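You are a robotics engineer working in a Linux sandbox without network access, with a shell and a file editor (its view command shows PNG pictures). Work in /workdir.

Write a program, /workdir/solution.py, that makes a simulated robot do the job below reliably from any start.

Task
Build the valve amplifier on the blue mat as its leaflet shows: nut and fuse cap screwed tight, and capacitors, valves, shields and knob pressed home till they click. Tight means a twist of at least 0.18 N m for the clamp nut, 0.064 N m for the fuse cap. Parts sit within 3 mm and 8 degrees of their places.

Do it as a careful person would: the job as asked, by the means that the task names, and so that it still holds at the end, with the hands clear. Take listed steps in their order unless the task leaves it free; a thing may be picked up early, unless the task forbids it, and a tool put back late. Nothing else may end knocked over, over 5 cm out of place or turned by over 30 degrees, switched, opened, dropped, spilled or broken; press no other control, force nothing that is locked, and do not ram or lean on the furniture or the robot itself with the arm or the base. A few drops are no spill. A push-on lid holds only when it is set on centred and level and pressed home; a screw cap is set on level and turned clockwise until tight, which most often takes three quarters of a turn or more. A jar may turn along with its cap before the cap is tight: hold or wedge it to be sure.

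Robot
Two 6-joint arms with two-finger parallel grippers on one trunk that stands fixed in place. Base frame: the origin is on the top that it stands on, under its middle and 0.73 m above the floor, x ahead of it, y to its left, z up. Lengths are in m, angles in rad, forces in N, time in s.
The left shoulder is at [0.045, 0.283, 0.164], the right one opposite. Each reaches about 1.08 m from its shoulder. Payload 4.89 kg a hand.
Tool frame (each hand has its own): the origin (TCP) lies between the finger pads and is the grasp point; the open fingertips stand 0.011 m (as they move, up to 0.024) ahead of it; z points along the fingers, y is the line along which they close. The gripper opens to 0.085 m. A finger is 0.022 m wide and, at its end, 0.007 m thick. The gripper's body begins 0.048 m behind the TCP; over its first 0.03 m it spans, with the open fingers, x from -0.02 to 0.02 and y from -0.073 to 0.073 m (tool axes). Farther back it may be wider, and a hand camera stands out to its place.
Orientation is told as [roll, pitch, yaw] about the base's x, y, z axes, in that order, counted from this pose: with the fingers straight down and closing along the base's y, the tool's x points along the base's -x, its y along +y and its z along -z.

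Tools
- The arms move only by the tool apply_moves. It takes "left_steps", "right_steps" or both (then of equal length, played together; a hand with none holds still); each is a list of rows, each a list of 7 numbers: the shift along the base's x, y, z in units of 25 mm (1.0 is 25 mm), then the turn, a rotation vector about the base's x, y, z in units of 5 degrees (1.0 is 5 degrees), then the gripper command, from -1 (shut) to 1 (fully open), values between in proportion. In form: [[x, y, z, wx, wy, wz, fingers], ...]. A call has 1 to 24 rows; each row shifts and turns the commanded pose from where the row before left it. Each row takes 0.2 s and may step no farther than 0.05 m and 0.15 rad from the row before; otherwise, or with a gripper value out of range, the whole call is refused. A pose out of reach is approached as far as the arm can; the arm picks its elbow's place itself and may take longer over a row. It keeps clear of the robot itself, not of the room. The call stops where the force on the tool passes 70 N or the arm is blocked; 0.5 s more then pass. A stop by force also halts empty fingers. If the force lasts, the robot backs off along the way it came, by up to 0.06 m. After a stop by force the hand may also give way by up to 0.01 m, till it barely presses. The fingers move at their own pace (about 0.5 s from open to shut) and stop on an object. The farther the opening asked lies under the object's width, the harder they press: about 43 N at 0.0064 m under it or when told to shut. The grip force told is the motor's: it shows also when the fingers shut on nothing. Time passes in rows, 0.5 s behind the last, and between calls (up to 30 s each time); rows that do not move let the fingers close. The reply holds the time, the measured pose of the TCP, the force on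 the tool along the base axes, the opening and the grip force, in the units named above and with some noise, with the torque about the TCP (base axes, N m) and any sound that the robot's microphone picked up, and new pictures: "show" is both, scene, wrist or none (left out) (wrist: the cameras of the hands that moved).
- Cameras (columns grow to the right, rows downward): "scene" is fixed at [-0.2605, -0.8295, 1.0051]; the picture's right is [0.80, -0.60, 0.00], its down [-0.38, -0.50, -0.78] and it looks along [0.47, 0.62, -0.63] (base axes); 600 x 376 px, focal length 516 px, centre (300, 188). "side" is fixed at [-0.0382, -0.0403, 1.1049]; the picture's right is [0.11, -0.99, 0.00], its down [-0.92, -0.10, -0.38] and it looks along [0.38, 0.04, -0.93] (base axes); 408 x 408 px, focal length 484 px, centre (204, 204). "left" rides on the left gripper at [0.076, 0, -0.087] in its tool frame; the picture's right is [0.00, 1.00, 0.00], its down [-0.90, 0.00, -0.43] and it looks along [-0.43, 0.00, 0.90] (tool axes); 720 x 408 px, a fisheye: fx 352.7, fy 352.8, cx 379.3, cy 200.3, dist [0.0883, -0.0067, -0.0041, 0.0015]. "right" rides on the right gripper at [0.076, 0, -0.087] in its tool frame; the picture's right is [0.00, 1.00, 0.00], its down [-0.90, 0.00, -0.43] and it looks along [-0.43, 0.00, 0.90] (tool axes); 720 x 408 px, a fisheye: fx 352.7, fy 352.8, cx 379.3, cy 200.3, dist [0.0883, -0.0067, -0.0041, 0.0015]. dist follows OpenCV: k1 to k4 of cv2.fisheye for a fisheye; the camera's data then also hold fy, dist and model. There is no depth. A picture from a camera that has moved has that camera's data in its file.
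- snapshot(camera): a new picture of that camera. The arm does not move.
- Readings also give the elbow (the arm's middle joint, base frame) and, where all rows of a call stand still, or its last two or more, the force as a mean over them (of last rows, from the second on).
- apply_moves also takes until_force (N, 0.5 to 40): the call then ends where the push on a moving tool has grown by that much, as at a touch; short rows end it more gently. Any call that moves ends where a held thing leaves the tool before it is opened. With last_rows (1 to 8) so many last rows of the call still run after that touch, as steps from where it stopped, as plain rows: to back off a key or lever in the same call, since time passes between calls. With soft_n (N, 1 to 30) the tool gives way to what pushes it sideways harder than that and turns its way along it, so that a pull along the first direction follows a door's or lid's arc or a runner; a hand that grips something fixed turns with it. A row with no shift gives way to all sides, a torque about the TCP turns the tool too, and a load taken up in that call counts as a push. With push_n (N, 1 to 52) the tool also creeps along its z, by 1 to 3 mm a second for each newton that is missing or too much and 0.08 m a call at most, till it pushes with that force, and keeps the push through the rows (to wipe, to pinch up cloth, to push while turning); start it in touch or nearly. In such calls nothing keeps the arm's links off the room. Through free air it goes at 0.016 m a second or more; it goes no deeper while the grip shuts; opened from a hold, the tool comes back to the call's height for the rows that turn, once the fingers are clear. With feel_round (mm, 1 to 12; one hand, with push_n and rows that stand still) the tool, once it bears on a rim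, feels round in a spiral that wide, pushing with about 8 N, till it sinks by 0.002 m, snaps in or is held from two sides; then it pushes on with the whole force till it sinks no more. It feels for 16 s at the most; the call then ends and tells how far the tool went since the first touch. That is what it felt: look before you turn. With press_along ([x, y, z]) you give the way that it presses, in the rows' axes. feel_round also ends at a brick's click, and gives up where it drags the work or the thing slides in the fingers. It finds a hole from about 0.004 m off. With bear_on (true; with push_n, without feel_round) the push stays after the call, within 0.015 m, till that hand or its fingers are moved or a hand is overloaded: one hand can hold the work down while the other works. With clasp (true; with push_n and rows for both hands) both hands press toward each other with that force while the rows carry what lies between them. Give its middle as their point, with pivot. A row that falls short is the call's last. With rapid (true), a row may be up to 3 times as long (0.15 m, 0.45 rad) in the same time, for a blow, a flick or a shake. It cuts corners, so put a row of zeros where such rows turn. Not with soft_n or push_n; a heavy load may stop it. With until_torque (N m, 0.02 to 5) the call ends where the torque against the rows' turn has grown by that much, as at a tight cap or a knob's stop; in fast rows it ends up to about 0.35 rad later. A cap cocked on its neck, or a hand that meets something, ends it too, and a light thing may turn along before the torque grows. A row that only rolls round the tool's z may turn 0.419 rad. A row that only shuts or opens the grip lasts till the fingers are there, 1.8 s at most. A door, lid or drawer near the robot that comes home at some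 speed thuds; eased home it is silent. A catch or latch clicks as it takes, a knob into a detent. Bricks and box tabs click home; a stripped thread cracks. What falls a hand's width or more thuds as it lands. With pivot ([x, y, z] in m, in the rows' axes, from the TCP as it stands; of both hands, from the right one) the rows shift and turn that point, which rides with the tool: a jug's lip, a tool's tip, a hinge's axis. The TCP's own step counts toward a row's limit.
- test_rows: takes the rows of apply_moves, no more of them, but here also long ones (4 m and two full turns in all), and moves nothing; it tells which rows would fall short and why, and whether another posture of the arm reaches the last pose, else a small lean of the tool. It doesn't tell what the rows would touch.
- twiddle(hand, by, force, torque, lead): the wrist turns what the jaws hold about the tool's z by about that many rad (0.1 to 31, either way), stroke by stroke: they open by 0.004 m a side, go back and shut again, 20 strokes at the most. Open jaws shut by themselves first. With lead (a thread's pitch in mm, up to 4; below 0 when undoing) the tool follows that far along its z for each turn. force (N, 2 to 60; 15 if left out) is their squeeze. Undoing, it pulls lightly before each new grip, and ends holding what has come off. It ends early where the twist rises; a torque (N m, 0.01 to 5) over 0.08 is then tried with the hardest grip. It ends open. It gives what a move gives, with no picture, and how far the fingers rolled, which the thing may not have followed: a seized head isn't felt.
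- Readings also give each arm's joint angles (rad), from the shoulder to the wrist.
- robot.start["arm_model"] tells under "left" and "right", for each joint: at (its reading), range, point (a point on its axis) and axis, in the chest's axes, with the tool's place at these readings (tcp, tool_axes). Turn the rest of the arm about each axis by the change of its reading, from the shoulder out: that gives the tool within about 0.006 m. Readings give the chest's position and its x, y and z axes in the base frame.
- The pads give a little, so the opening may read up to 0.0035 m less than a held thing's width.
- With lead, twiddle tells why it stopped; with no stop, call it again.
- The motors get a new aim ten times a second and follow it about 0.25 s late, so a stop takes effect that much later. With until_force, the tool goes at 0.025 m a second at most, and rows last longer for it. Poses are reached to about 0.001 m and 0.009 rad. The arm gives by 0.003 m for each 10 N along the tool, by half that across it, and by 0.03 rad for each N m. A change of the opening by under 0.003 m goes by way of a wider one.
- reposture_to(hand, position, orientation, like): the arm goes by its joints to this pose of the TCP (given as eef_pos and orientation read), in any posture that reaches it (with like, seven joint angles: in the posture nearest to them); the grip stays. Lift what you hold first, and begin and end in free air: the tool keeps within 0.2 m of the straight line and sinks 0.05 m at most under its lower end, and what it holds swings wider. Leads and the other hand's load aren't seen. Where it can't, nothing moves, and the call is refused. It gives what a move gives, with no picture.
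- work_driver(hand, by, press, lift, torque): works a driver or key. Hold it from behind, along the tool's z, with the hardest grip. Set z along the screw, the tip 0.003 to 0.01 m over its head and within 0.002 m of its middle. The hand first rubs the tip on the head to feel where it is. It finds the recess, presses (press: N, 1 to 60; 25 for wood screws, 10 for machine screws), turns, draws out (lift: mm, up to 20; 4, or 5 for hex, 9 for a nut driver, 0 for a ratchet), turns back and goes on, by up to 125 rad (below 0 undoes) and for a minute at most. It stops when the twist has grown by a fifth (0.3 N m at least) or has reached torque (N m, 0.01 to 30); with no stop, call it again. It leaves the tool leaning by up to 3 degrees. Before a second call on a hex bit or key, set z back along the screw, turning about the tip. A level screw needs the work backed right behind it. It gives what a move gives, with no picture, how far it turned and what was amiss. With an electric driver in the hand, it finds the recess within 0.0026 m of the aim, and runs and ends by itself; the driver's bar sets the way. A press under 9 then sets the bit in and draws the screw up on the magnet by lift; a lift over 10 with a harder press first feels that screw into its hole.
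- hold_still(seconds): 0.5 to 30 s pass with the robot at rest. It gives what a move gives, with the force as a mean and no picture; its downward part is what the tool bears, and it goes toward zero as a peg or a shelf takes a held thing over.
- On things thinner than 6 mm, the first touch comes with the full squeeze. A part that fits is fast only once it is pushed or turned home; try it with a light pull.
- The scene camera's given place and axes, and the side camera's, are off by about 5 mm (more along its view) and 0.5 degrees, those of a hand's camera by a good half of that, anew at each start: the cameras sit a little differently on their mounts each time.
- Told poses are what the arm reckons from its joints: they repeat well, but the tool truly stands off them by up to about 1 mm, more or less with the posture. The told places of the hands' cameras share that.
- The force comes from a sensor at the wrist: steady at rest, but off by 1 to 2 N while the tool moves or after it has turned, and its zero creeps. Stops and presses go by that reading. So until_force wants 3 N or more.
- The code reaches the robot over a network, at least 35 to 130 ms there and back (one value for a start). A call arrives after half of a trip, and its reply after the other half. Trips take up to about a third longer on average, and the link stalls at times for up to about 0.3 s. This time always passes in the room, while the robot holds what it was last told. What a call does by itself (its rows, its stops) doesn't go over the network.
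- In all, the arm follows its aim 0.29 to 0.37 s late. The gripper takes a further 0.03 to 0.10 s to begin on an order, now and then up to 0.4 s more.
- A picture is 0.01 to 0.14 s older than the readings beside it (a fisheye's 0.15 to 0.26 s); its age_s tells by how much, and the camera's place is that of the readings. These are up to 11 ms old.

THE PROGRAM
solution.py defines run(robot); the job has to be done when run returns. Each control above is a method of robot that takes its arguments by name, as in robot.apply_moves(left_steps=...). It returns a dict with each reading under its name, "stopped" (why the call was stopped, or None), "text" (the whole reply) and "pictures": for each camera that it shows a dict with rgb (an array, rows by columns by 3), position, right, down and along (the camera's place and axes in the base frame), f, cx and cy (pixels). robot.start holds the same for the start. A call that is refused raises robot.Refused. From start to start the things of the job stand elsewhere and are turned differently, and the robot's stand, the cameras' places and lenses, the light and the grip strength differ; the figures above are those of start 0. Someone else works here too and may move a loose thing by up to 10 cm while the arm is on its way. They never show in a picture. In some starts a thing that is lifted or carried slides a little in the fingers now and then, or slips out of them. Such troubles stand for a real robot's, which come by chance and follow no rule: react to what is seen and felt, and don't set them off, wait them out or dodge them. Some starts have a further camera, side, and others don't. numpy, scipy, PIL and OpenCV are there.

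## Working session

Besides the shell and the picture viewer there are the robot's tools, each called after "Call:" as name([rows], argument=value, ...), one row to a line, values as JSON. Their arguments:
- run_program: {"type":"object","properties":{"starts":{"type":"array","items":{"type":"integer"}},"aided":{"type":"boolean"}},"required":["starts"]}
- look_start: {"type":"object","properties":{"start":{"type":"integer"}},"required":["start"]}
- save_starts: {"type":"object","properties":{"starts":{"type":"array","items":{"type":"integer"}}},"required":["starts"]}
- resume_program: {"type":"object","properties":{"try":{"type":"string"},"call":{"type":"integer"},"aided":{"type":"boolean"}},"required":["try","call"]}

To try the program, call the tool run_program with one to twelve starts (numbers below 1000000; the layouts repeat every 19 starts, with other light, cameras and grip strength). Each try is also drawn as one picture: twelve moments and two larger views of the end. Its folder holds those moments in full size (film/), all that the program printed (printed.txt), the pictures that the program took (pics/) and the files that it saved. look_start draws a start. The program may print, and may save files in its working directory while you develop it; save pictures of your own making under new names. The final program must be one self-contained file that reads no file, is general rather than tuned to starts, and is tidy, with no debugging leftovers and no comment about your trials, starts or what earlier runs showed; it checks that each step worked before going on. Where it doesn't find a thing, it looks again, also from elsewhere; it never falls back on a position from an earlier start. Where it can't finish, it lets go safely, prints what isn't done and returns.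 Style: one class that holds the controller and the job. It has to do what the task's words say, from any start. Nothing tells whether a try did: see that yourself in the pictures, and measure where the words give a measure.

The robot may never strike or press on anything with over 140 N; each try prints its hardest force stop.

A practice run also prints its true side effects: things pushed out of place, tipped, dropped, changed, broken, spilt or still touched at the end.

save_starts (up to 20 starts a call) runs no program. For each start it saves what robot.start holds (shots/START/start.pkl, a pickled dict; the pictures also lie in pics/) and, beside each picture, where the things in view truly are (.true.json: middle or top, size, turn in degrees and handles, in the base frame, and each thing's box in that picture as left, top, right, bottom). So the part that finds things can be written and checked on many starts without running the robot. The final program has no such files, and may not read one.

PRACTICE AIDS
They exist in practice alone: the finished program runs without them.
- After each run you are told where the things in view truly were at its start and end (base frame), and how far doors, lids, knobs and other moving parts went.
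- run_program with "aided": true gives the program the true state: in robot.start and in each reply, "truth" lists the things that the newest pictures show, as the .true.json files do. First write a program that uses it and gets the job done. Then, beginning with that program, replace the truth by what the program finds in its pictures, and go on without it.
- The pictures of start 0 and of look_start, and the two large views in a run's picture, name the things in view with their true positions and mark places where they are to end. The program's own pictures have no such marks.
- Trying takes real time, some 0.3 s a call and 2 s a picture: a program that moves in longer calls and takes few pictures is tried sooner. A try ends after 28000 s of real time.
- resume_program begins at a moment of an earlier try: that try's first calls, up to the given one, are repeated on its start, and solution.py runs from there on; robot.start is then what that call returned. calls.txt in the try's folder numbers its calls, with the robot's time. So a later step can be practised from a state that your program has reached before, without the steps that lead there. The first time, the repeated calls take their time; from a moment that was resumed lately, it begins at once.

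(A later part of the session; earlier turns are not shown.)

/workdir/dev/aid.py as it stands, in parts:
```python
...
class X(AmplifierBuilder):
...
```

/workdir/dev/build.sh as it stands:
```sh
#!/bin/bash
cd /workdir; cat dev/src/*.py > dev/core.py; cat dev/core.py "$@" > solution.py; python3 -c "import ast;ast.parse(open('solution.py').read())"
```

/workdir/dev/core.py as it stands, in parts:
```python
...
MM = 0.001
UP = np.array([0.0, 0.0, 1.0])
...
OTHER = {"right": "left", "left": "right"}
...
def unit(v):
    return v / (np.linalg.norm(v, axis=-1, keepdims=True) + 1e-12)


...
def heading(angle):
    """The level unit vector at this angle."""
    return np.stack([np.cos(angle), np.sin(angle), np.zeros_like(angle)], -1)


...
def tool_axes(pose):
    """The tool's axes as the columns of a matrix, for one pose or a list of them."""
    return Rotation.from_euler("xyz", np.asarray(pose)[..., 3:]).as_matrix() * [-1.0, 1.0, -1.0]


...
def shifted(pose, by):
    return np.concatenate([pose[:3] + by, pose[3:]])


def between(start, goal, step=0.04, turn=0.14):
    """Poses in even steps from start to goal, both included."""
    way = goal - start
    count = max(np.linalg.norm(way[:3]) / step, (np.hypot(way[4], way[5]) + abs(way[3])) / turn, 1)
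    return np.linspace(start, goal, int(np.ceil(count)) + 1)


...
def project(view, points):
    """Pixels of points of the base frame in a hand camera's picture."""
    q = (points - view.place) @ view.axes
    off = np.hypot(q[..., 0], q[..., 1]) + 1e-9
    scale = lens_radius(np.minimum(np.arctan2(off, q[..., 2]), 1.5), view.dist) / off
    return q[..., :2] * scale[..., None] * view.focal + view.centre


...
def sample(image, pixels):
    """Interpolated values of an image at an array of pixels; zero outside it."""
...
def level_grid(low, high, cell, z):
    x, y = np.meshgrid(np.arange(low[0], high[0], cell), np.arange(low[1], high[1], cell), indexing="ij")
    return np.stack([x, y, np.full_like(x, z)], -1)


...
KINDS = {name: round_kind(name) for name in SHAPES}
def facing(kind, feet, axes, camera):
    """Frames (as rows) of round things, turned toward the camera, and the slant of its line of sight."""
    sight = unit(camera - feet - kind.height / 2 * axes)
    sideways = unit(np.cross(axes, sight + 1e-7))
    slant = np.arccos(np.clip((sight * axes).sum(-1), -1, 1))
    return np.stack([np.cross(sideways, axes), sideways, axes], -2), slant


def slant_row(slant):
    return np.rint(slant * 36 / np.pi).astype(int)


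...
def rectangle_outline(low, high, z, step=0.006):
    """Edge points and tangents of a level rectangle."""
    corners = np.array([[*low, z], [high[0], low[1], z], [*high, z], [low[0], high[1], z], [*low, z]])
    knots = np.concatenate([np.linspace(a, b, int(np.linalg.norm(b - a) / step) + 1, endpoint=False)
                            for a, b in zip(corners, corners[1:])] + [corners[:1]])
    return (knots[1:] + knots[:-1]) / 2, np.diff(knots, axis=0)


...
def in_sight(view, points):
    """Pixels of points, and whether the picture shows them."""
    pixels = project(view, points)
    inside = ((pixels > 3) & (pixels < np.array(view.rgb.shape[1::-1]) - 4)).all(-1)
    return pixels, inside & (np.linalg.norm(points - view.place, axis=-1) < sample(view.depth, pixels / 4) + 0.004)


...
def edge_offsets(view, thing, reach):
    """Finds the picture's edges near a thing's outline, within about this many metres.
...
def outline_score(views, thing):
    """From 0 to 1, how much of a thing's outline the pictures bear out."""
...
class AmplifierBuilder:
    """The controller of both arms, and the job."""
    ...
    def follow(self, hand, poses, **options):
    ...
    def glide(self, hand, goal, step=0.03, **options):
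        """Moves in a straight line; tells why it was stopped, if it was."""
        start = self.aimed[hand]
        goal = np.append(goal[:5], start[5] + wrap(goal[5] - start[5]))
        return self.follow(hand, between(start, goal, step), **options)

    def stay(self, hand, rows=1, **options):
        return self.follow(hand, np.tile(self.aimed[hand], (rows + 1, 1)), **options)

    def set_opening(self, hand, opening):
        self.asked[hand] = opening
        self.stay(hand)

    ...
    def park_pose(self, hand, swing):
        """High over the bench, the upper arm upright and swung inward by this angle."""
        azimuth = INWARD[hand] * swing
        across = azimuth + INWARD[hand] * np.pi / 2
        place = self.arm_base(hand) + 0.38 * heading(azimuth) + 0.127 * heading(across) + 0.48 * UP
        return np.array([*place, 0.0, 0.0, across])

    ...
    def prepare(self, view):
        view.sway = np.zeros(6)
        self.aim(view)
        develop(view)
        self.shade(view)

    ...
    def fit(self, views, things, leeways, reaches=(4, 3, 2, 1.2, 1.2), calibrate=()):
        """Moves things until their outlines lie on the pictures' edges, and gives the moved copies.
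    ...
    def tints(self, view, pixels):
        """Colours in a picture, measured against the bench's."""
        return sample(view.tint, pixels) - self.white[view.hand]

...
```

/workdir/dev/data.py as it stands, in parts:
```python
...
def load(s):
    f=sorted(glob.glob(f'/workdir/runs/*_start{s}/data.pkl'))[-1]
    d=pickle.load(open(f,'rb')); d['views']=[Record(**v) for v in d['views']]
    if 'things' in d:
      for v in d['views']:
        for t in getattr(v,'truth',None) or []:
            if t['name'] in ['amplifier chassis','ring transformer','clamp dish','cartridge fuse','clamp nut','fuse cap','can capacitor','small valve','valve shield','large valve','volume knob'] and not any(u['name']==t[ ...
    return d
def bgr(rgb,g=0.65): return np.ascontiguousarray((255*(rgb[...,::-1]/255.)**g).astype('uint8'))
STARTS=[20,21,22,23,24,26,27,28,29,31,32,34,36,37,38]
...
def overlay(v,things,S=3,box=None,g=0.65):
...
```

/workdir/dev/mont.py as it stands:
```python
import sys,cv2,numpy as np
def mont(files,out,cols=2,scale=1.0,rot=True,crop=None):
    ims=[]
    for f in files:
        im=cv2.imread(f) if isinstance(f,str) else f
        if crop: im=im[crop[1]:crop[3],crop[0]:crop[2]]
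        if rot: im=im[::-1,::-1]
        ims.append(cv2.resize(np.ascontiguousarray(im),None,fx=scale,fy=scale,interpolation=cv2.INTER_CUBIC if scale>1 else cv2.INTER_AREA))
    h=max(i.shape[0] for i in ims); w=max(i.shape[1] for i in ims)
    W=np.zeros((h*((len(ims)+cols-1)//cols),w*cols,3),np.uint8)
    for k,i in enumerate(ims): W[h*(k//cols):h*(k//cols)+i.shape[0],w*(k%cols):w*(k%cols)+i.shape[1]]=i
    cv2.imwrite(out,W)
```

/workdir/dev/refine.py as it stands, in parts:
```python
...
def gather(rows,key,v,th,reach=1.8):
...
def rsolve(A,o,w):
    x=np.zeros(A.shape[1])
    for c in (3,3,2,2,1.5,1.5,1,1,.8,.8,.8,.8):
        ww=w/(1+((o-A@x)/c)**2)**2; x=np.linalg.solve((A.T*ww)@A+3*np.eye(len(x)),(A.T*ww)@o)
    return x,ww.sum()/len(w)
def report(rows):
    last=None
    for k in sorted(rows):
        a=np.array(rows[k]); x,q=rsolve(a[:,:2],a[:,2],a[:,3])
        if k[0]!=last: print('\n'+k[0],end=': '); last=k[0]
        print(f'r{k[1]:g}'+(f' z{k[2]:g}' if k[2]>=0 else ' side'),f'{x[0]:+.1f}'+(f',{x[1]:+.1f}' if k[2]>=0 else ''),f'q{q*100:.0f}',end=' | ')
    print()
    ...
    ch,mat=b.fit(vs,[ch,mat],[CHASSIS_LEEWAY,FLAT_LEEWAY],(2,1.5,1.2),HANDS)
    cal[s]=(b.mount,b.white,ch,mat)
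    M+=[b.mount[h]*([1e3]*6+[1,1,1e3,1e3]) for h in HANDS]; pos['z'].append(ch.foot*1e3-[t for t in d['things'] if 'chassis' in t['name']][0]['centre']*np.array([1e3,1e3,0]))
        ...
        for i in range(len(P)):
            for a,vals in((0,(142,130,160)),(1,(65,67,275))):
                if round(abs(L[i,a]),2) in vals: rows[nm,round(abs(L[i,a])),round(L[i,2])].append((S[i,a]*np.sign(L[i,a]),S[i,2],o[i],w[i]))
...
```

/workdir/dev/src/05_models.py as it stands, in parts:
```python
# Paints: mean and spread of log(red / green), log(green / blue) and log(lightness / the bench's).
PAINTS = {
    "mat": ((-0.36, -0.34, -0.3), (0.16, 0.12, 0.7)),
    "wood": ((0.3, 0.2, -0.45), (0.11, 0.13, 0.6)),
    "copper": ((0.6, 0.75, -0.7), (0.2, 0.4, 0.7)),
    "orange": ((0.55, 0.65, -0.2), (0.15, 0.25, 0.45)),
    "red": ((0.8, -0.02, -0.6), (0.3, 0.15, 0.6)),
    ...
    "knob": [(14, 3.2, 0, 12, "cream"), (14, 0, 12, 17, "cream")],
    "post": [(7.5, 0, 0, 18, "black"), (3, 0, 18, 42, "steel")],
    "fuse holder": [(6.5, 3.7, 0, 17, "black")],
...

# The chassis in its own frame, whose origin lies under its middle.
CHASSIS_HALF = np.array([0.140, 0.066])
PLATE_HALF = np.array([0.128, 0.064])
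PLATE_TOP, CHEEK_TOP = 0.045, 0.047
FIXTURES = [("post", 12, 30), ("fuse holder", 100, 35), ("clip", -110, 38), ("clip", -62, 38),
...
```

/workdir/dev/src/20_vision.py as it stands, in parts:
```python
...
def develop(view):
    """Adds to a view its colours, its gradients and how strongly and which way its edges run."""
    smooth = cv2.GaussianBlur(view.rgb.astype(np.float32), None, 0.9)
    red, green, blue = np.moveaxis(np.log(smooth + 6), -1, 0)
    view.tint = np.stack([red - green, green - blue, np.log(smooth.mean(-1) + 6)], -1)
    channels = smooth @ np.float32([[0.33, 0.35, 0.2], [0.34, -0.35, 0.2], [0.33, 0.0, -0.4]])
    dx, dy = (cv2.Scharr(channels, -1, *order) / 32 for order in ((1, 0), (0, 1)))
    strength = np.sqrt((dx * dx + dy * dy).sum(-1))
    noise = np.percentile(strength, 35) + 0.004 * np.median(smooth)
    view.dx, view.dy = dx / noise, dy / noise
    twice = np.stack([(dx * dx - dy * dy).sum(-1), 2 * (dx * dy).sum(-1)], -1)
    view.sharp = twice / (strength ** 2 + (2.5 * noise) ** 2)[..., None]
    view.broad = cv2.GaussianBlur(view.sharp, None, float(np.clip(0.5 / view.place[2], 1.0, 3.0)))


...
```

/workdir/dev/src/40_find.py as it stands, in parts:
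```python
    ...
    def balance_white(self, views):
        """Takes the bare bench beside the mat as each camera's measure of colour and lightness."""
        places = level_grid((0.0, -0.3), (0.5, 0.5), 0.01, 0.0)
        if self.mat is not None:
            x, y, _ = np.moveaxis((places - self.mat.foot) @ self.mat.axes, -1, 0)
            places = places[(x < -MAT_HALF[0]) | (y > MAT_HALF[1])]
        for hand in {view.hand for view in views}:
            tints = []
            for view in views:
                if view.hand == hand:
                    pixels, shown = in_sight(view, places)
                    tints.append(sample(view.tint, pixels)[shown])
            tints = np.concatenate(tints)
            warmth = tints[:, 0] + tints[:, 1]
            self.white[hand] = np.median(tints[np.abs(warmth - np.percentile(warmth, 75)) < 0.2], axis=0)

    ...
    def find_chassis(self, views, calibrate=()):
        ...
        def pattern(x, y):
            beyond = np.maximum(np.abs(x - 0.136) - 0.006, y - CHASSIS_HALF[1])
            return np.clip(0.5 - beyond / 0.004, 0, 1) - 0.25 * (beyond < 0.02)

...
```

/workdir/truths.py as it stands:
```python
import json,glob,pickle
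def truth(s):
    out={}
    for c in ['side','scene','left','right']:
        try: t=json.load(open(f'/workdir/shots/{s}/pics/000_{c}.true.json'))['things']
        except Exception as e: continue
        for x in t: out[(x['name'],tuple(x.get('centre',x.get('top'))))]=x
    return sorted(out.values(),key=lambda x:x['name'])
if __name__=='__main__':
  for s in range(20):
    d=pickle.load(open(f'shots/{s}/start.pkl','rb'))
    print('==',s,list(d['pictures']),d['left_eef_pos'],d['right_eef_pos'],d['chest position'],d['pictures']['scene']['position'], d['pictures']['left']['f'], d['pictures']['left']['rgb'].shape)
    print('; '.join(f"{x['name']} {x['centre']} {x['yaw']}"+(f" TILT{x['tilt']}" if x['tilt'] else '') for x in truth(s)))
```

View /workdir/pics/a.png

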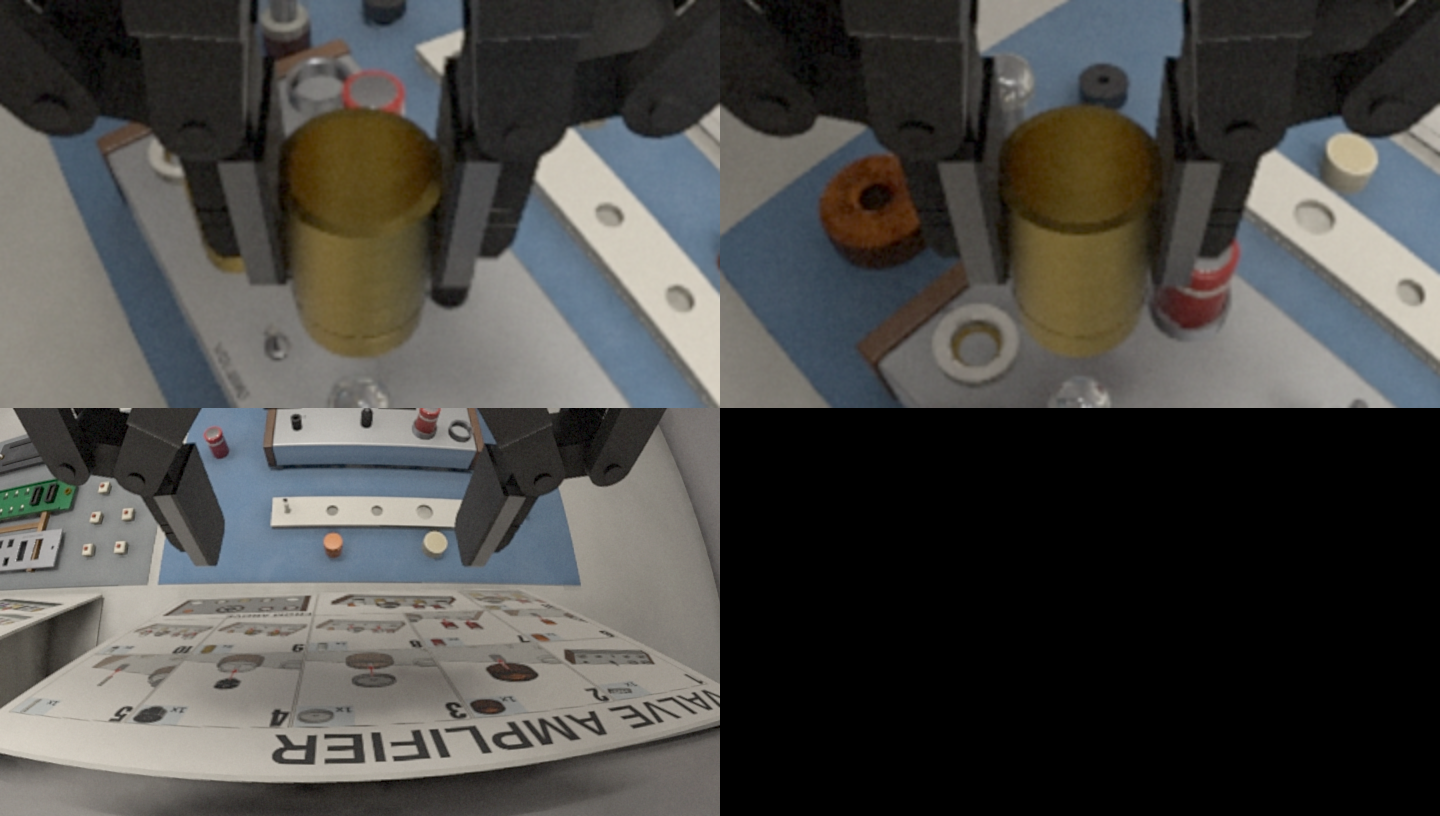

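```bash
cd /workdir && grep -n twiddle runs/008_start14/calls.txt; cat > dev/m3.py <<'E'
def run(robot):
    b=X(robot); h='right'; b.asked[h]=.036
    def T(): b.stay(h,2); return b.reading[h+'_wrist_torque'][2]
    def rollto(r): 
        g=b.aimed[h].copy(); g[5]-=r-b.reading[h+'_joint angles'][6]; b.follow(h,between(b.aimed[h],g))
    out=[]
    for r in (2.8,2.2,1.6,1.0,.4,-.2,-.8,-1.4,-2,-2.8): rollto(r); out.append('%.1f:%.2f/%.1f'%(b.reading[h+'_joint angles'][6],T(),np.linalg.norm(b.reading[h+'_mean force'])))
    print(out)
    def curve(tag,step,n):
        rollto(-.5); t0=[T() for k in range(4)]; b.set_opening(h,0); out=['%.2f'%T()]
        for k in range(n):
            b.glide(h,b.aimed[h]-[0,0,0,0,0,np.radians(step)]); out.append('%.2f'%(b.reading[h+'_wrist_torque'][2]-np.mean(t0)))
            if b.sounds: out.append(b.sounds.pop())
        print(tag,t0,' '.join(out)); b.set_opening(h,.036)
    curve('cap',2,40)
    b.glide(h,shifted(b.aimed[h],.06*UP)); g=b.aimed[h].copy(); g[:2]=.3209,.1328; b.glide(h,g); g[2]=.078+.0335; b.glide(h,g,.01)
    curve('nut',2,40)
E
dev/build.sh dev/aid.py dev/m3.py
```

```text
51:51 117.6 s twiddle
52:52 167.0 s twiddle
53:53 215.5 s twiddle
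54:54 238.1 s twiddle
89:89 323.2 s twiddle
90:90 367.6 s twiddle
```

Call:
resume_program(try="008_start14", call=90)

```text
start 14: the program ran to its end; ended at 487 s after 119 calls; force stops 0; side effects: none; picture: runs/014_start14/film.png
truly, at the start (base frame, m): amplifier chassis middle [0.291, 0.145, 0.046], turned -90.0 degrees; ring transformer middle [0.269, 0.339, 0.016], turned 6.0 degrees; clamp dish middle [0.122, 0.138, 0.005], turned 160.0 degrees; cartridge fuse middle [0.431, 0.035, 0.022], turned -90.0 degrees; clamp nut middle [0.465, 0.266, 0.012], turned -35.0 degrees; fuse cap middle [0.36, -0.028, 0.015], turned -72.0 degrees; can capacitor middle [0.481, -0.092, 0.023], turned 123.0 degrees; can capacitor middle [0.476, -0.019, 0.023], turned -74.0 degrees; small valve middle [0.482, 0.356, 0.028], turned -92.0 degrees; small valve middle [0.208, -0.101, 0.028], turned 152.0 degrees; valve shield middle [0.376, -0.076, 0.024], turned 154.0 degrees; valve shield middle [0.274, -0.07, 0.024], turned 179.0 degrees; large valve middle [0.304, 0.463, 0.037], turned -39.0 degrees; large valve middle [0.371, 0.323, 0.039], turned 100.0 degrees; volume knob middle [0.106, -0.015, 0.009], turned 138.0 degrees; key switch middle [0.471, -0.19, 0.011], turned -90.0 degrees
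truly, at the end (base frame, m): amplifier chassis middle [0.291, 0.145, 0.046], turned -90.0 degrees; ring transformer middle [0.321, 0.133, 0.061], turned 8.0 degrees; clamp dish middle [0.322, 0.133, 0.079], turned 142.0 degrees; cartridge fuse middle [0.326, 0.045, 0.063], turned -90.0 degrees; clamp nut middle [0.321, 0.133, 0.088], turned -138.0 degrees; fuse cap middle [0.326, 0.045, 0.07], turned 108.0 degrees; can capacitor middle [0.481, -0.092, 0.023], turned 123.0 degrees; can capacitor middle [0.476, -0.019, 0.023], turned -74.0 degrees; small valve middle [0.482, 0.356, 0.028], turned -92.0 degrees; small valve middle [0.208, -0.101, 0.028], turned 152.0 degrees; valve shield middle [0.376, -0.076, 0.024], turned 154.0 degrees; valve shield middle [0.274, -0.07, 0.024], turned 179.0 degrees; large valve middle [0.304, 0.463, 0.037], turned -39.0 degrees; large valve middle [0.371, 0.323, 0.039], turned 100.0 degrees; volume knob middle [0.106, -0.015, 0.009], turned 138.0 degrees; amplifier leaflet middle [0.62, 0.138, 0.133], turned -90.0 degrees
['2.8:0.19/4.5', '2.2:0.17/3.7', '1.6:0.13/2.8', '1.0:0.08/2.0', '0.4:0.02/0.7', '-0.2:-0.03/0.5', '-0.8:-0.06/1.3', '-1.4:-0.09/2.1', '-2.0:-0.10/2.4', '-2.8:-0.09/2.3']
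cap [-0.05, -0.06, -0.05, -0.05] -0.10 0.08 0.11 0.10 0.11 0.07 0.27 0.28 0.36 0.41 0.36 0.35 0.34 0.29 0.30 0.28 0.28 0.24 0.22 0.21 0.24 0.26 0.33 0.41 0.47 0.44 0.42 0.39 0.33 0.35 0.31 0.29 0.26 0.26 0.26 0.31 0.35 0.42 0.47 0.50 0.45
nut [-0.05, -0.05, -0.06, -0.05] -0.06 0.20 0.22 0.21 0.24 0.16 0.31 0.26 0.30 0.34 0.30 0.35 0.33 0.31 0.40 0.34 0.28 0.41 0.43 0.42 0.46 0.41 0.42 0.43 0.55 0.50 0.55 0.54 0.56 0.53 0.45 0.46 0.45 0.41 0.43 0.43 0.37 0.35 0.32 0.23 0.17
```

Call:
look_start(start=3)

```text
clock: 0.0
left_eef_pos: [0.6278, 0.2284, 0.2952]
left_orientation: [0.0, -0.002, 0.002]
left_wrist_force: [0.0, 0.0, 0.0]
left_wrist_torque: [0.0, 0.0, 0.0]
left_gripper_width: 0.0852
left_grip_force: 0.2
left_joint angles: [0.099, 0.223, 0.0, 1.454, 1.677, 1.571, 0.101]
left_elbow: [0.1528, 0.404, 0.579]
right_eef_pos: [0.5679, -0.277, 0.263]
right_orientation: [0.002, 0.0, -0.004]
right_wrist_force: [0.0, 0.0, 0.0]
right_wrist_torque: [0.0, 0.0, 0.0]
right_gripper_width: 0.0852
right_grip_force: 0.0
right_joint angles: [0.017, 0.065, 0.0, 1.721, 1.784, 1.569, 0.019]
right_elbow: [0.087, -0.4131, 0.5881]
chest position: [0.0, 0.0002, 0.164]
chest axes: [[1.0, 0.0, 0.0], [0.0, 1.0, 0.0], [0.0, 0.0, 1.0]]
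pictures: runs/015_start3/pics/000_scene.png, runs/015_start3/pics/000_right.png, runs/015_start3/pics/000_left.png, runs/015_start3/pics/000_side.png
```

```bash
cd /workdir
python3 -c "
from truths import truth
for s in (3,15):
  print([(t['name'],t['centre'],t['yaw']) for t in truth(s) if 'chassis' in t['name'] or 'cartr' in t['name']])"
```

```text
[('amplifier chassis', [0.225, 0.035, 0.045], 172.0), ('cartridge fuse', [0.431, -0.165, 0.022], -90.0)]
[('amplifier chassis', [0.204, -0.062, 0.045], 87.0), ('cartridge fuse', [0.431, -0.165, 0.022], -90.0)]
```

```bash
cd /workdir && python3 -c "
import sys,glob; sys.path.insert(0,'dev')
from mont import *
g=lambda f:(255*(cv2.imread(f)/255.)**.75).astype('uint8')
mont([g('runs/015_start3/pics/000_side.png'),g(glob.glob('shots/15/pics/000_s*.png')[-1])],'pics/a.png',2,1.6,rot=False)"; ls shots/15/pics
```

```text
000_left.json
000_left.png
000_left.true.json
000_right.json
000_right.png
000_right.true.json
000_scene.json
000_scene.png
000_scene.true.json
000_side.json
000_side.png
000_side.true.json
```

View /workdir/pics/a.png

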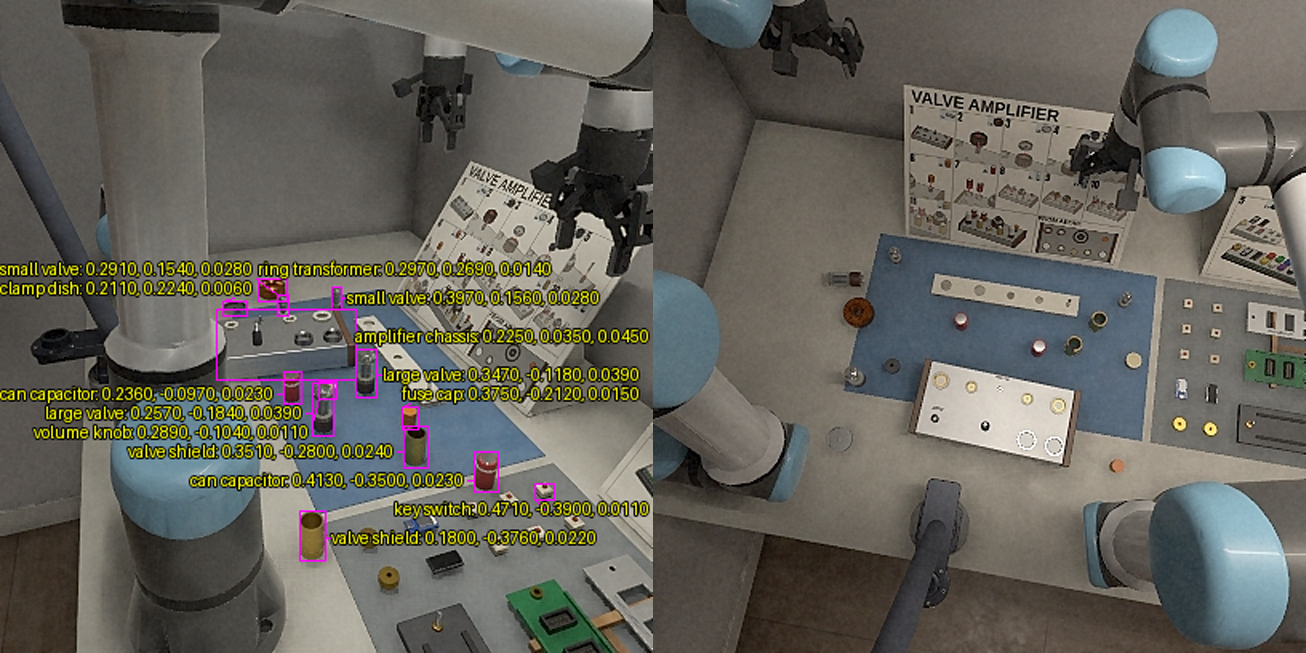

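```bash
cd /workdir
python3 - <<'E'
p='dev/src/05_models.py'; s=open(p).read()
a=s.index('    "post": [('); b=s.index('}\n\n# The chassis')
s=s[:a]+'''    "post": [(7.6, 0, 0, 18, "black"), (3, 0, 18, 41.5, "steel")],
    "fuse holder": [(6.6, 3.7, 0, 17.3, "black")],
    "clip": [(15.7, 12.8, 0, 10, "steel")],
    "small socket": [(11.2, 6.8, 0, 7, "cream")],
    "large socket": [(16.2, 10.2, 0, 7, "cream")],
    "shaft": [(5, 0, 0, 3.5, "steel"), (3, 0, 3.5, 14.5, "steel")],
'''+s[b:]
open(p,'w').write(s)
p='dev/refine.py'; s=open(p).read()
s=s.replace('(142,130,160)','(140,128,160)').replace('(65,67,275)','(64,66,275)')
s=s.replace("cal[s]=(b.mount,b.white,ch,mat)","cal[s]=(b.mount,b.white,ch,mat)")
open(p,'w').write(s)
E
cat >> dev/data.py <<'E'
TRUE={'ring transformer':'transformer','clamp dish':'dish','clamp nut':'nut','cartridge fuse':'fuse','fuse cap':'fuse cap','can capacitor':'capacitor','small valve':'small valve','valve shield':'shield','large valve':'large valve','volume knob':'knob'}
def calibrated(s,tags):
    d=load(s); b=AmplifierBuilder(Record(start=d['start'])); b.mount,b.white,b.chassis,b.mat=pickle.load(open('/workdir/dev/cal.pkl','rb'))[s]
    vs=[v for v in d['views'] if v.tag in tags]
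    for v in vs:
        if not hasattr(v,'told_focal'): v.idle_pose=b.park_pose(OTHER[v.hand],0.0); v.told_focal,v.told_centre,v.told_dist=v.focal,v.centre,np.array(v.dist)
        b.prepare(v)
    return d,b,vs
def true_part(t): return Record(kind=KINDS[TRUE[t['name']]],foot=np.array([*t['centre'][:2],t['foot_top_z'][0]]),axis=UP)
E
cat > dev/refine2.py <<'E'
from refine import *
rows=defaultdict(list); col=defaultdict(list); pics=defaultdict(list); err=defaultdict(list)
for s in STARTS:
    d,b,vs=calibrated(s,('close',))
    for v in vs:
        t=v.target
        if t['tilt']>0: continue
        p0=true_part(t); p,=b.fit([v],[p0],[np.array([.002,.002,1e-6,1e-6,1e-6,1e-6])],(3,2,2,1.5,1.2)); k=p.kind
        err[k.name].append([*((p.foot-p0.foot)@tool_axes(v.pose))[:2]*1e3,outline_score([v],p)])
        gather(rows,k.name,v,p)
        fr,sl=facing(k,p.foot[None],p.axis[None],v.place); px,sh=in_sight(v,p.foot+k.spots@fr[0]); ok=sh&k.spots_seen[slant_row(sl)[0]]
        for T,m in zip(b.tints(v,px)[ok],k.paint[0][ok]): col[k.name,[n for n in PAINTS if np.allclose(PAINTS[n][0],m)][0]].append(T)
        if s in (20,26,31,37) and len(pics[k.name])<4 and (s,k.name) not in pics:
            pics[s,k.name]=1; r=int(max(k.height*.62,k.radius*1.15)*1900)+4; pics[k.name].append(cv2.resize(overlay(v,[p] if len(pics[k.name])%2 else [],200/(2*r),(project(v,p.foot+k.height/2*UP),r)),(200,200)))
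report(rows)
for k in err: print(k,np.median(err[k],0),np.std(err[k],0))
for k in sorted(col): print(k,np.percentile(col[k],[5,50,95],axis=0).T.round(2).tolist())
mont([im for n in list(TRUE.values()) for im in (pics[n]*4)[:4]],'/workdir/pics/a.png',8)
E
dev/build.sh; cd dev; OMP_NUM_THREADS=1 python3 refine.py | grep -E "^(mount|z|box)"; OMP_NUM_THREADS=1 python3 refine2.py
```

```text
mount [-0.27  0.4  -1.67  0.39  0.56 -0.45 -0.11 -0.02 -0.04  0.12] [1.5  1.93 3.26 2.8  2.19 3.43 0.1  0.11 0.26 0.26]
z [0.14 0.01 2.3 ] [0.25 0.35 0.18]
box: r64 z45 -0.1,-0.2 q65 | r66 z47 +0.0,+0.1 q25 | r128 z47 +0.6,-1.5 q50 | r140 z47 +0.9,-0.7 q45 | 

capacitor: r10 z42 -0.1,+0.0 q78 | r12.5 side +0.0 q23 | r12.5 z0 -0.3,-0.2 q45 | r12.5 z30 +0.3,-0.4 q43 | r12.5 z33 -0.4,-0.1 q58 | r12.5 z42 -0.2,-0.4 q56 | 
dish: r3.4 z0 +0.6,+0.2 q16 | r3.4 z2 -0.2,+1.1 q26 | r21 z2 -0.4,+0.7 q44 | r21 z9 -0.5,+0.3 q37 | r23 side +0.3 q24 | r23 z-0 -0.0,+0.1 q52 | r23 z9 -0.0,-0.1 q52 | 
fuse: r3 side +0.1 q5 | r3.1 side +0.2 q11 | r3.1 z-0 -0.9,+0.4 q6 | r3.1 z6 +0.6,+0.3 q16 | r3.1 z26 -0.0,+0.4 q31 | r3.1 z32 +0.0,-0.1 q24 | 
fuse cap: r10.5 side +0.1 q27 | r10.5 z0 -0.3,-0.3 q57 | r10.5 z25 -0.1,-0.2 q65 | 
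knob: r14 side +0.0 q26 | r14 z0 -0.1,-0.0 q31 | r14 z17 -0.0,-0.0 q66 | 
large valve: r0 z99 +0.1,-0.3 q26 | r8 side -0.1 q15 | r8 z28 -0.5,+0.9 q33 | r8 z58 +0.0,-0.0 q0 | r12.5 side +0.1 q1 | r12.5 z27 +0.3,+1.1 q35 | r12.5 z28 +0.5,+0.7 q30 | r14 side +0.5 q8 | r14.5 side -0.0 q20 | r14.5 z6 -0.1,-0.5 q37 | r14.5 z22 -0.1,+1.6 q32 | 
nut: r3 z0 -0.0,-0.0 q2 | r3 z20 -0.0,+0.1 q32 | r7 z0 +0.0,-0.0 q29 | r13.5 side +0.3 q25 | r13.5 z8 +0.1,+0.5 q50 | r13.5 z20 +0.0,-0.2 q43 | 
shield: r12 z-0 -0.2,-0.1 q17 | r12 z44 -0.6,-0.1 q61 | r14 side -0.1 q23 | r14 z-0 -0.2,-0.4 q44 | r14 z44 -0.1,-0.2 q64 | 
small valve: r0 z99 -0.4,+0.6 q40 | r5.5 side +0.1 q14 | r5.5 z15 -0.1,+0.1 q57 | r9 side +0.1 q2 | r9 z14 -0.0,+0.5 q39 | r9 z15 +0.1,-0.3 q36 | r10.2 side +0.2 q10 | r10.5 side -0.1 q14 | r10.5 z6 -0.1,-0.8 q36 | r10.5 z9 -0.3,+0.7 q34 | 
transformer: r9 z3 -0.6,-0.3 q25 | r9 z24 -0.6,+0.6 q33 | r10 z24 -1.3,+0.2 q23 | r10 z28 +0.9,+0.4 q20 | r25 side -0.5 q10 | r25 z24 -1.0,+0.3 q5 | r25 z28 -0.6,+0.7 q22 | r28 side +0.7 q16 | r28 z3 -0.0,+0.6 q45 | r28 z24 +0.0,-0.2 q48 | 
nut [-0.21 -0.25  0.62] [0.64 0.65 0.08]
dish [-0.15 -0.05  0.62] [0.7  0.68 0.07]
small valve [-0.49 -0.16  0.61] [0.68 0.59 0.09]
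capacitor [-0.4  -0.03  0.73] [0.64 0.66 0.07]
shield [-0.35  0.04  0.72] [0.64 0.47 0.09]
knob [ 0.06 -0.09  0.75] [0.6  0.58 0.09]
fuse [ 0.04 -0.01  0.24] [0.49 0.4  0.06]
fuse cap [ 0.24 -0.05  0.73] [0.54 0.52 0.08]
large valve [-0.84  0.12  0.56] [0.56 0.5  0.09]
transformer [-0.16  0.06  0.42] [0.56 0.45 0.05]
('capacitor', 'red') [[0.23, 0.54, 0.89], [-0.37, -0.14, 0.05], [-1.6, -1.14, -0.7]]
('capacitor', 'steel') [[-0.05, -0.02, 0.04], [-0.09, -0.06, -0.02], [-0.86, -0.17, 0.81]]
('dish', 'steel') [[-0.27, -0.01, 0.01], [-0.29, -0.05, 0.0], [-1.04, -0.58, -0.25]]
('fuse', 'steel') [[-0.03, 0.01, 0.03], [-0.08, 0.02, 0.05], [-0.75, -0.27, 0.31]]
('fuse cap', 'orange') [[0.32, 0.5, 0.62], [0.04, 0.36, 0.85], [-1.34, -0.88, -0.14]]
('knob', 'cream') [[-0.09, 0.04, 0.09], [-0.1, 0.1, 0.22], [-1.24, -0.52, 0.12]]
('large valve', 'brown') [[-0.26, -0.01, 0.14], [-0.34, -0.23, 0.06], [-1.82, -1.36, -0.83]]
('large valve', 'grey') [[-0.05, -0.03, -0.01], [-0.08, -0.05, -0.01], [-1.01, -0.75, -0.55]]
('large valve', 'steel') [[-0.05, -0.02, -0.0], [-0.08, -0.06, -0.03], [-0.58, -0.34, 0.28]]
('nut', 'black') [[-0.31, -0.02, 0.04], [-0.35, -0.08, -0.02], [-2.04, -1.51, -1.04]]
('shield', 'brass') [[-0.22, -0.12, 0.2], [-0.01, 0.23, 0.71], [-1.32, -1.01, -0.43]]
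('small valve', 'grey') [[-0.06, -0.03, -0.01], [-0.09, -0.06, -0.0], [-1.02, -0.78, -0.38]]
('small valve', 'steel') [[-0.05, -0.02, -0.01], [-0.07, -0.05, -0.03], [-0.55, -0.3, 0.19]]
('transformer', 'copper') [[0.22, 0.56, 0.79], [0.02, 0.44, 0.89], [-1.68, -1.05, -0.53]]
```

View /workdir/pics/a.png

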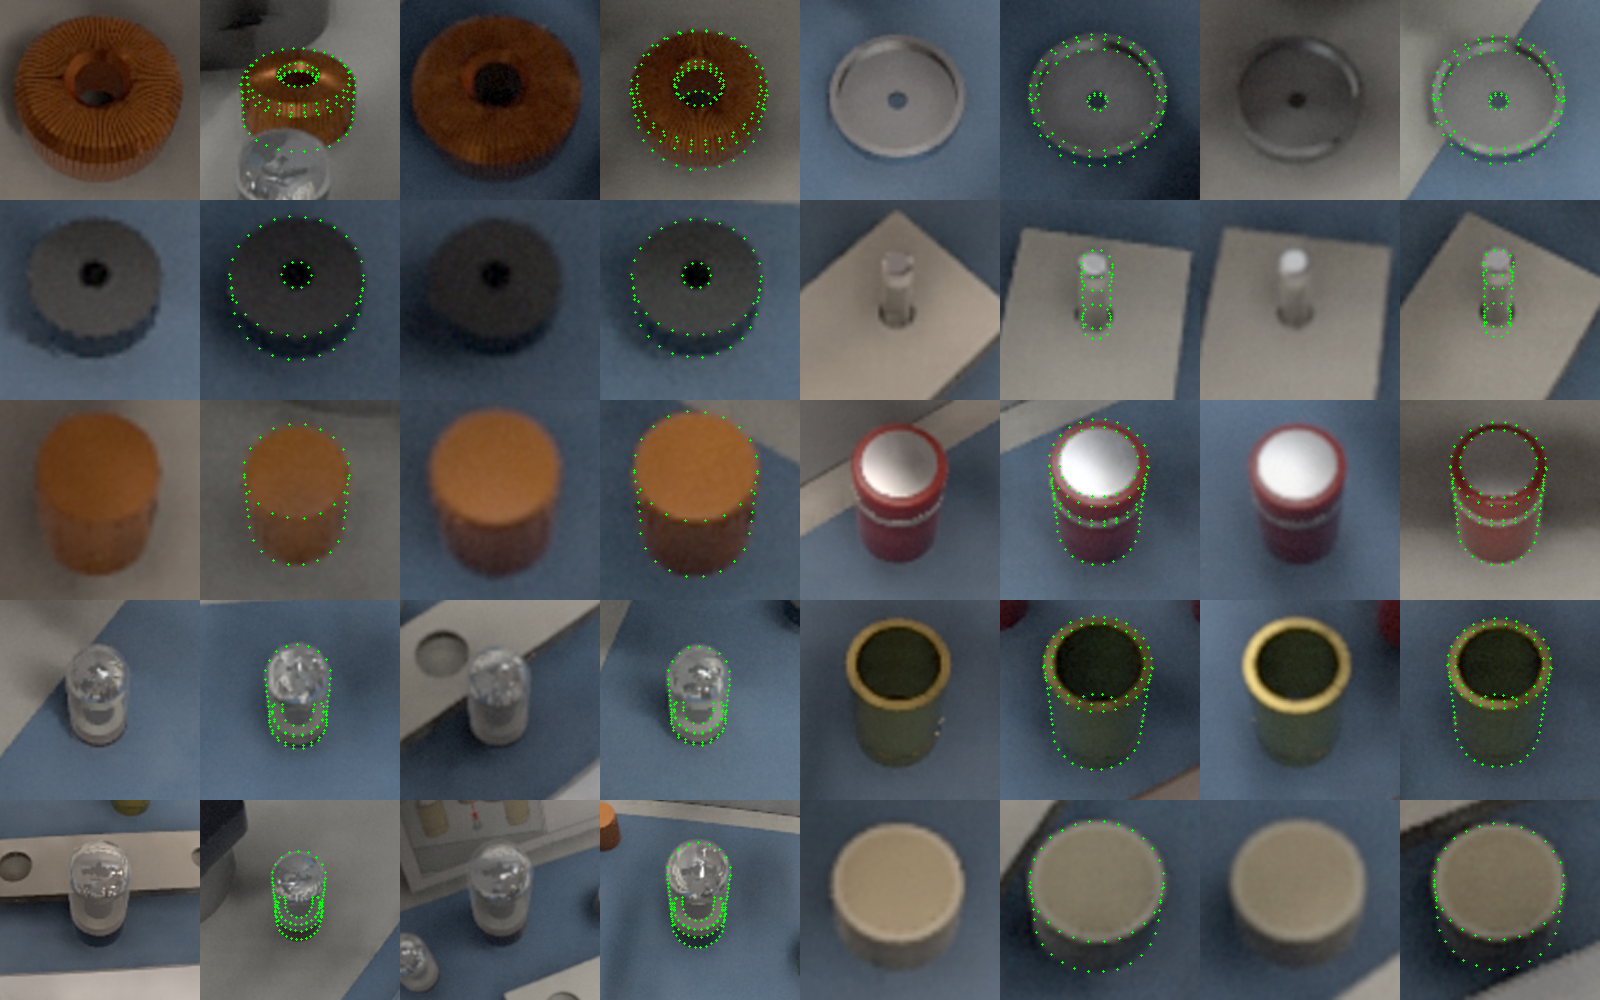

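```bash
cd /workdir && python3 - <<'E'
p='dev/src/05_models.py'; s=open(p).read()
a=s.index('# Paints'); b=s.index('    "post": [(')
s=s[:a]+'''# Paints: mean and spread of warmth, of purple against green, and of lightness; all against the bench's.
PAINTS = {
    "mat": ((-0.35, -0.02, -0.3), (0.11, 0.15, 0.7)),
    "wood": ((0.25, 0.1, -0.45), (0.09, 0.15, 0.6)),
    "copper": ((0.52, 0.1, -1.05), (0.26, 0.2, 0.5)),
    "orange": ((0.52, 0.03, -0.6), (0.26, 0.24, 0.55)),
    "red": ((0.22, 0.68, -1.0), (0.22, 0.2, 0.5)),
    "brass": ((0.15, -0.37, -0.8), (0.25, 0.13, 0.7)),
    "cream": ((0.08, -0.09, -0.3), (0.11, 0.08, 0.55)),
    "brown": ((0.0, 0.15, -1.3), (0.2, 0.1, 0.5)),
    "black": ((-0.1, 0.03, -1.5), (0.15, 0.08, 0.4)),
    "grey": ((-0.04, 0.02, -0.7), (0.06, 0.06, 0.35)),
    "steel": ((-0.05, 0.03, -0.3), (0.07, 0.06, 0.7)),
}

# Round things as stacks of tubes: outer radius, inner radius, from, to (all in mm), paint.
# Glass hides nothing; an inner radius below zero makes a dome.
SHAPES = {
    "transformer": [(28, 8.3, 3.5, 24, "copper"), (24.5, 11, 24, 28, "copper")],
    "dish": [(23, 20.5, 0, 9, "steel"), (20.5, 3.3, 0, 3, "steel")],
    "nut": [(7, 3, 0, 8.3, "black"), (13.5, 3, 8.3, 20, "black")],
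    "fuse": [(3.1, 0, 0, 6, "steel"), (3, 0, 6, 26, "glass"), (3.1, 0, 26, 32, "steel")],
    "fuse cap": [(10.4, 7, 0, 12, "orange"), (10.4, 0, 12, 25, "orange")],
    "capacitor": [(12.4, 0, 0, 30, "red"), (12.4, 0, 30, 33, "steel"), (12.4, 10, 33, 42, "red"),
                  (10, 0, 33, 42, "steel")],
    "small valve": [(10.3, 0, 5.5, 9.5, "black"), (10.2, 0, 9.5, 42, "glass"), (9, 0, 14, 15, "steel"),
                    (5.5, 0, 15, 36, "grey"), (10, -1, 42, 51, "steel")],
    "shield": [(13.9, 11.5, 0, 44, "brass")],
    "large valve": [(14.4, 0, 6, 23.5, "brown"), (14.2, 0, 23.5, 63, "glass"), (12.8, 0, 28, 29, "steel"),
                    (7.8, 0, 29, 58, "grey"), (14, -1, 63, 74, "steel")],
    "knob": [(14, 3.2, 0, 12, "cream"), (14, 0, 12, 17, "cream")],
'''+s[b:]
s=s.replace('CHASSIS_HALF = np.array([0.140, 0.066])\nPLATE_HALF = np.array([0.128, 0.064])\nPLATE_TOP, CHEEK_TOP = 0.045, 0.047','CHASSIS_HALF = np.array([0.141, 0.066])\nPLATE_HALF = np.array([0.1288, 0.064])\nPLATE_TOP, CHEEK_TOP = 0.045, 0.046')
open(p,'w').write(s)
p='dev/src/20_vision.py'; s=open(p).read()
s=s.replace("np.stack([red - green, green - blue, np.log","np.stack([(red - blue) / 2, red + blue - 2 * green, np.log")
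s=s.replace('''    view.broad = cv2.GaussianBlur(view.sharp, None, float(np.clip(0.5 / view.place[2], 1.0, 3.0)))
''','''    scale = float(view.focal[0] * MM / np.clip(view.place[2], 0.15, 0.45))
    view.broad = cv2.GaussianBlur(view.sharp, None, 1.4 * scale)
    around = cv2.GaussianBlur(np.dstack([view.sharp, np.linalg.norm(view.sharp, axis=-1)]), None, 10 * scale)
    view.busy = around[..., 2] - np.linalg.norm(around[..., :2], axis=-1)
''')
open(p,'w').write(s)
p='dev/src/40_find.py'; s=open(p).read()
s=s.replace("warmth = tints[:, 0] + tints[:, 1]","warmth = tints[:, 0]").replace("np.percentile(warmth, 75)) < 0.2]","np.percentile(warmth, 75)) < 0.1]").replace("np.abs(x - 0.136)","np.abs(x - 0.135)")
open(p,'w').write(s)
E
dev/build.sh; cd dev; OMP_NUM_THREADS=1 python3 refine.py | grep -E "^(mount|z|box|\()" ; cat > t1.py <<'E'
from data import *
ims=[]
for s in (23,29):
    d,b,vs=calibrated(s,('survey',)); m=b.mat.foot
    G=level_grid((-.1,m[1]-.5),(m[0]+.2,m[1]+.5),.0015,0.008); tot=0; n=.1; col=0
    for v in vs:
        px,sh=in_sight(v,G); w=sh/np.linalg.norm(G-v.place,axis=-1)**3*.04; tot=tot+w*sample(v.busy,px); n=n+w; col=col+w[...,None]*sample(v.rgb,px)
    ims+=[bgr(col/n[...,None]),cv2.applyColorMap(np.clip(tot/n*600,0,255).astype('uint8'),cv2.COLORMAP_JET)]
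mont(ims,'/workdir/pics/a.png',2)
E
OMP_NUM_THREADS=1 python3 t1.py
```

```text
mount [-0.21  0.47 -1.58  0.32  0.44 -0.34 -0.1  -0.03 -0.1  -0.05] [1.5  1.92 3.28 2.9  2.22 3.48 0.09 0.11 0.25 0.24]
z [0.17 0.01 2.17] [0.24 0.35 0.2 ]
('post', 12, 30) [0.02 0.06 0.  ] [0.05 0.04 0.  ]
('fuse holder', 100, 35) [0.18 0.11 0.  ] [0.08 0.06 0.  ]
('clip', -110, 38) [-0.08  0.05 -0.  ] [0.09 0.04 0.  ]
('clip', -62, 38) [-0.07  0.02  0.  ] [0.05 0.04 0.  ]
('small socket', -50, -33) [-0.11 -0.05 -0.  ] [0.02 0.03 0.  ]
('small socket', 50, -33) [ 0.07 -0.11 -0.  ] [0.03 0.02 0.  ]
('large socket', -106, -33) [-0.22 -0.07 -0.  ] [0.07 0.05 0.  ]
('large socket', 106, -33) [ 0.3  -0.14  0.  ] [0.08 0.05 0.  ]
('shaft', 0, -40) [ 0.05 -0.12 -0.  ] [0.05 0.08 0.  ]
box: r64 z45 -0.1,-0.2 q65 | r66 z46 +0.1,+0.3 q25 | 
```

View /workdir/pics/a.png

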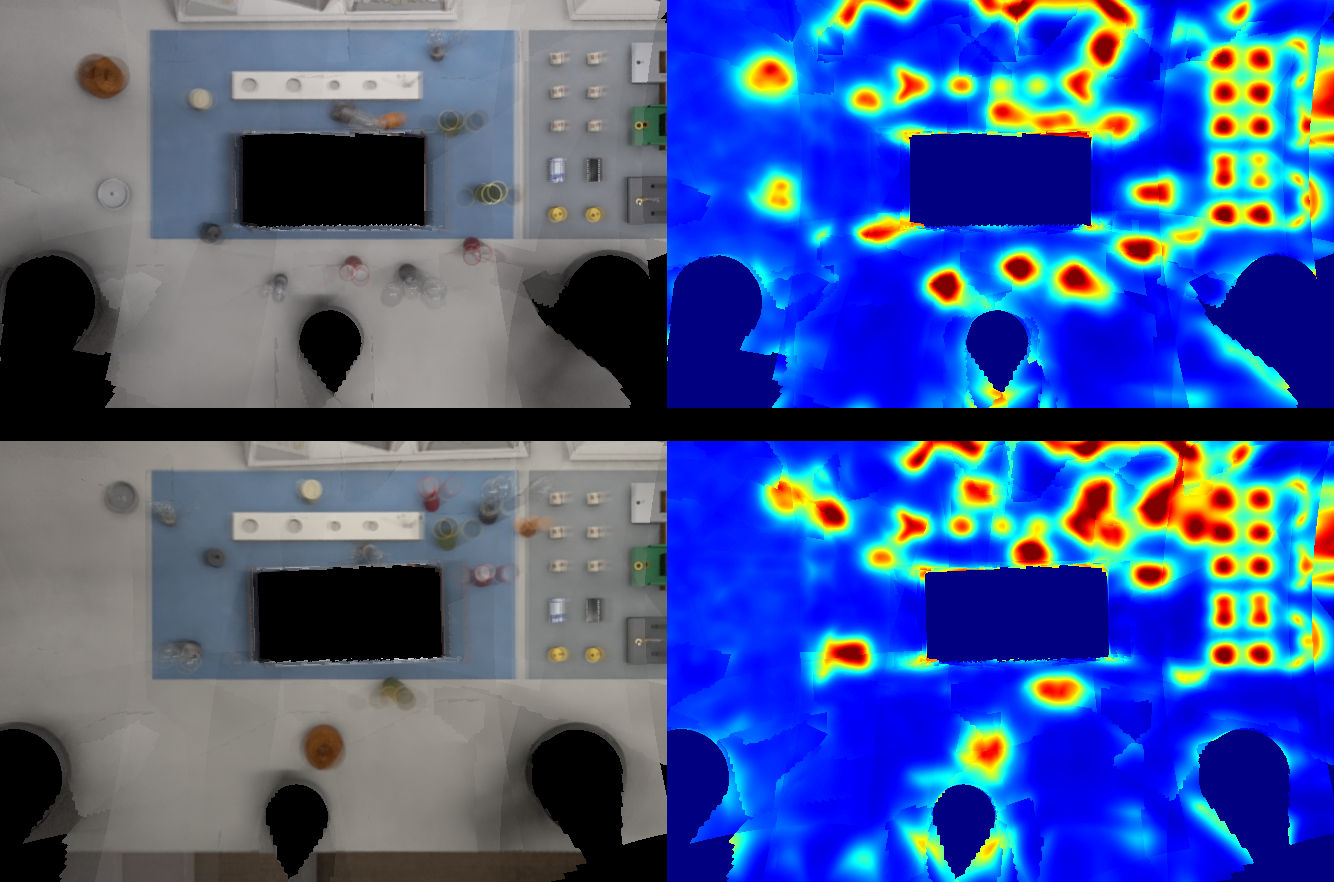

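```bash
cd /workdir/dev && cat > t1.py <<'E'
from refine import *
def circ(x,y,r,z,n=16):
    o=heading(np.arange(n)*2*np.pi/n); return np.array([x,y,z])+r*o,np.cross(UP,o)*2*np.pi*r/n
H=np.array([[70,-110,3.6],[70,-55,7],[70,0,7],[70,60,10],[70,125,10.]]); R=np.array([50,-133,90,150.]); Z=11.
D=[calibrated(s,('survey','chassis')) for s in (20,26,31,37)]
for it in range(7):
    rows=[];O=[];W=[]
    for d,b,vs in D:
      for v in vs:
        for k in range(6):
            th=Record(foot=b.mat.foot,axes=b.mat.axes,fixtures=[],edges=[circ(*H[k]*MM,Z*MM) if k<5 else rectangle_outline(R[:2]*MM,R[2:]*MM,Z*MM)])
            m=edge_offsets(v,th,(4,3,2.5,2,1.5,1.2,1.2)[it]*MM); L=(m.points-th.foot)@th.axes*1e3; S=m.slopes@th.axes*MM; A=np.zeros((len(L),20)); A[:,19]=S[:,2]
            if k<5: A[:,3*k:3*k+2]=S[:,:2]; A[:,3*k+2]=(unit(L[:,:2]-H[k,:2])*S[:,:2]).sum(1)
            else:
                for j in range(4): A[:,15+j]=S[:,j%2]*(np.abs(L[:,j%2]-R[j])<.01)
            rows.append(A);O.append(m.offsets);W.append(m.worth)
    x,q=rsolve(np.vstack(rows),np.concatenate(O),np.concatenate(W)); H+=x[:15].reshape(5,3); R+=x[15:19]; Z+=x[19]
print(H,R,Z,q)
for d,b,vs in D:
    P=b.mat.foot+[[.07,.03,.01],[.07,.09,.01],[.07,-.08,.01]]; T=np.vstack([b.tints(v,in_sight(v,P)[0])[in_sight(v,P)[1]] for v in vs]); print(T.mean(0),T.std(0))
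E
OMP_NUM_THREADS=1 python3 t1.py
```

```text
[[  70.21 -110.1     3.73]
 [  70.26  -55.1     7.22]
 [  70.23    0.06    7.27]
 [  70.22   60.28   10.64]
 [  70.32  125.9    10.65]] [  50.17 -131.9    90.41  151.04] 13.01884122974822 0.3782762318413379
[ 0.   -0.01  0.4 ] [0.02 0.01 0.18]
[ 0.01 -0.01  0.55] [0.   0.   0.09]
[ 0.01 -0.01  0.58] [0.   0.   0.13]
[ 0.01 -0.01  0.51] [0.   0.01 0.08]
```

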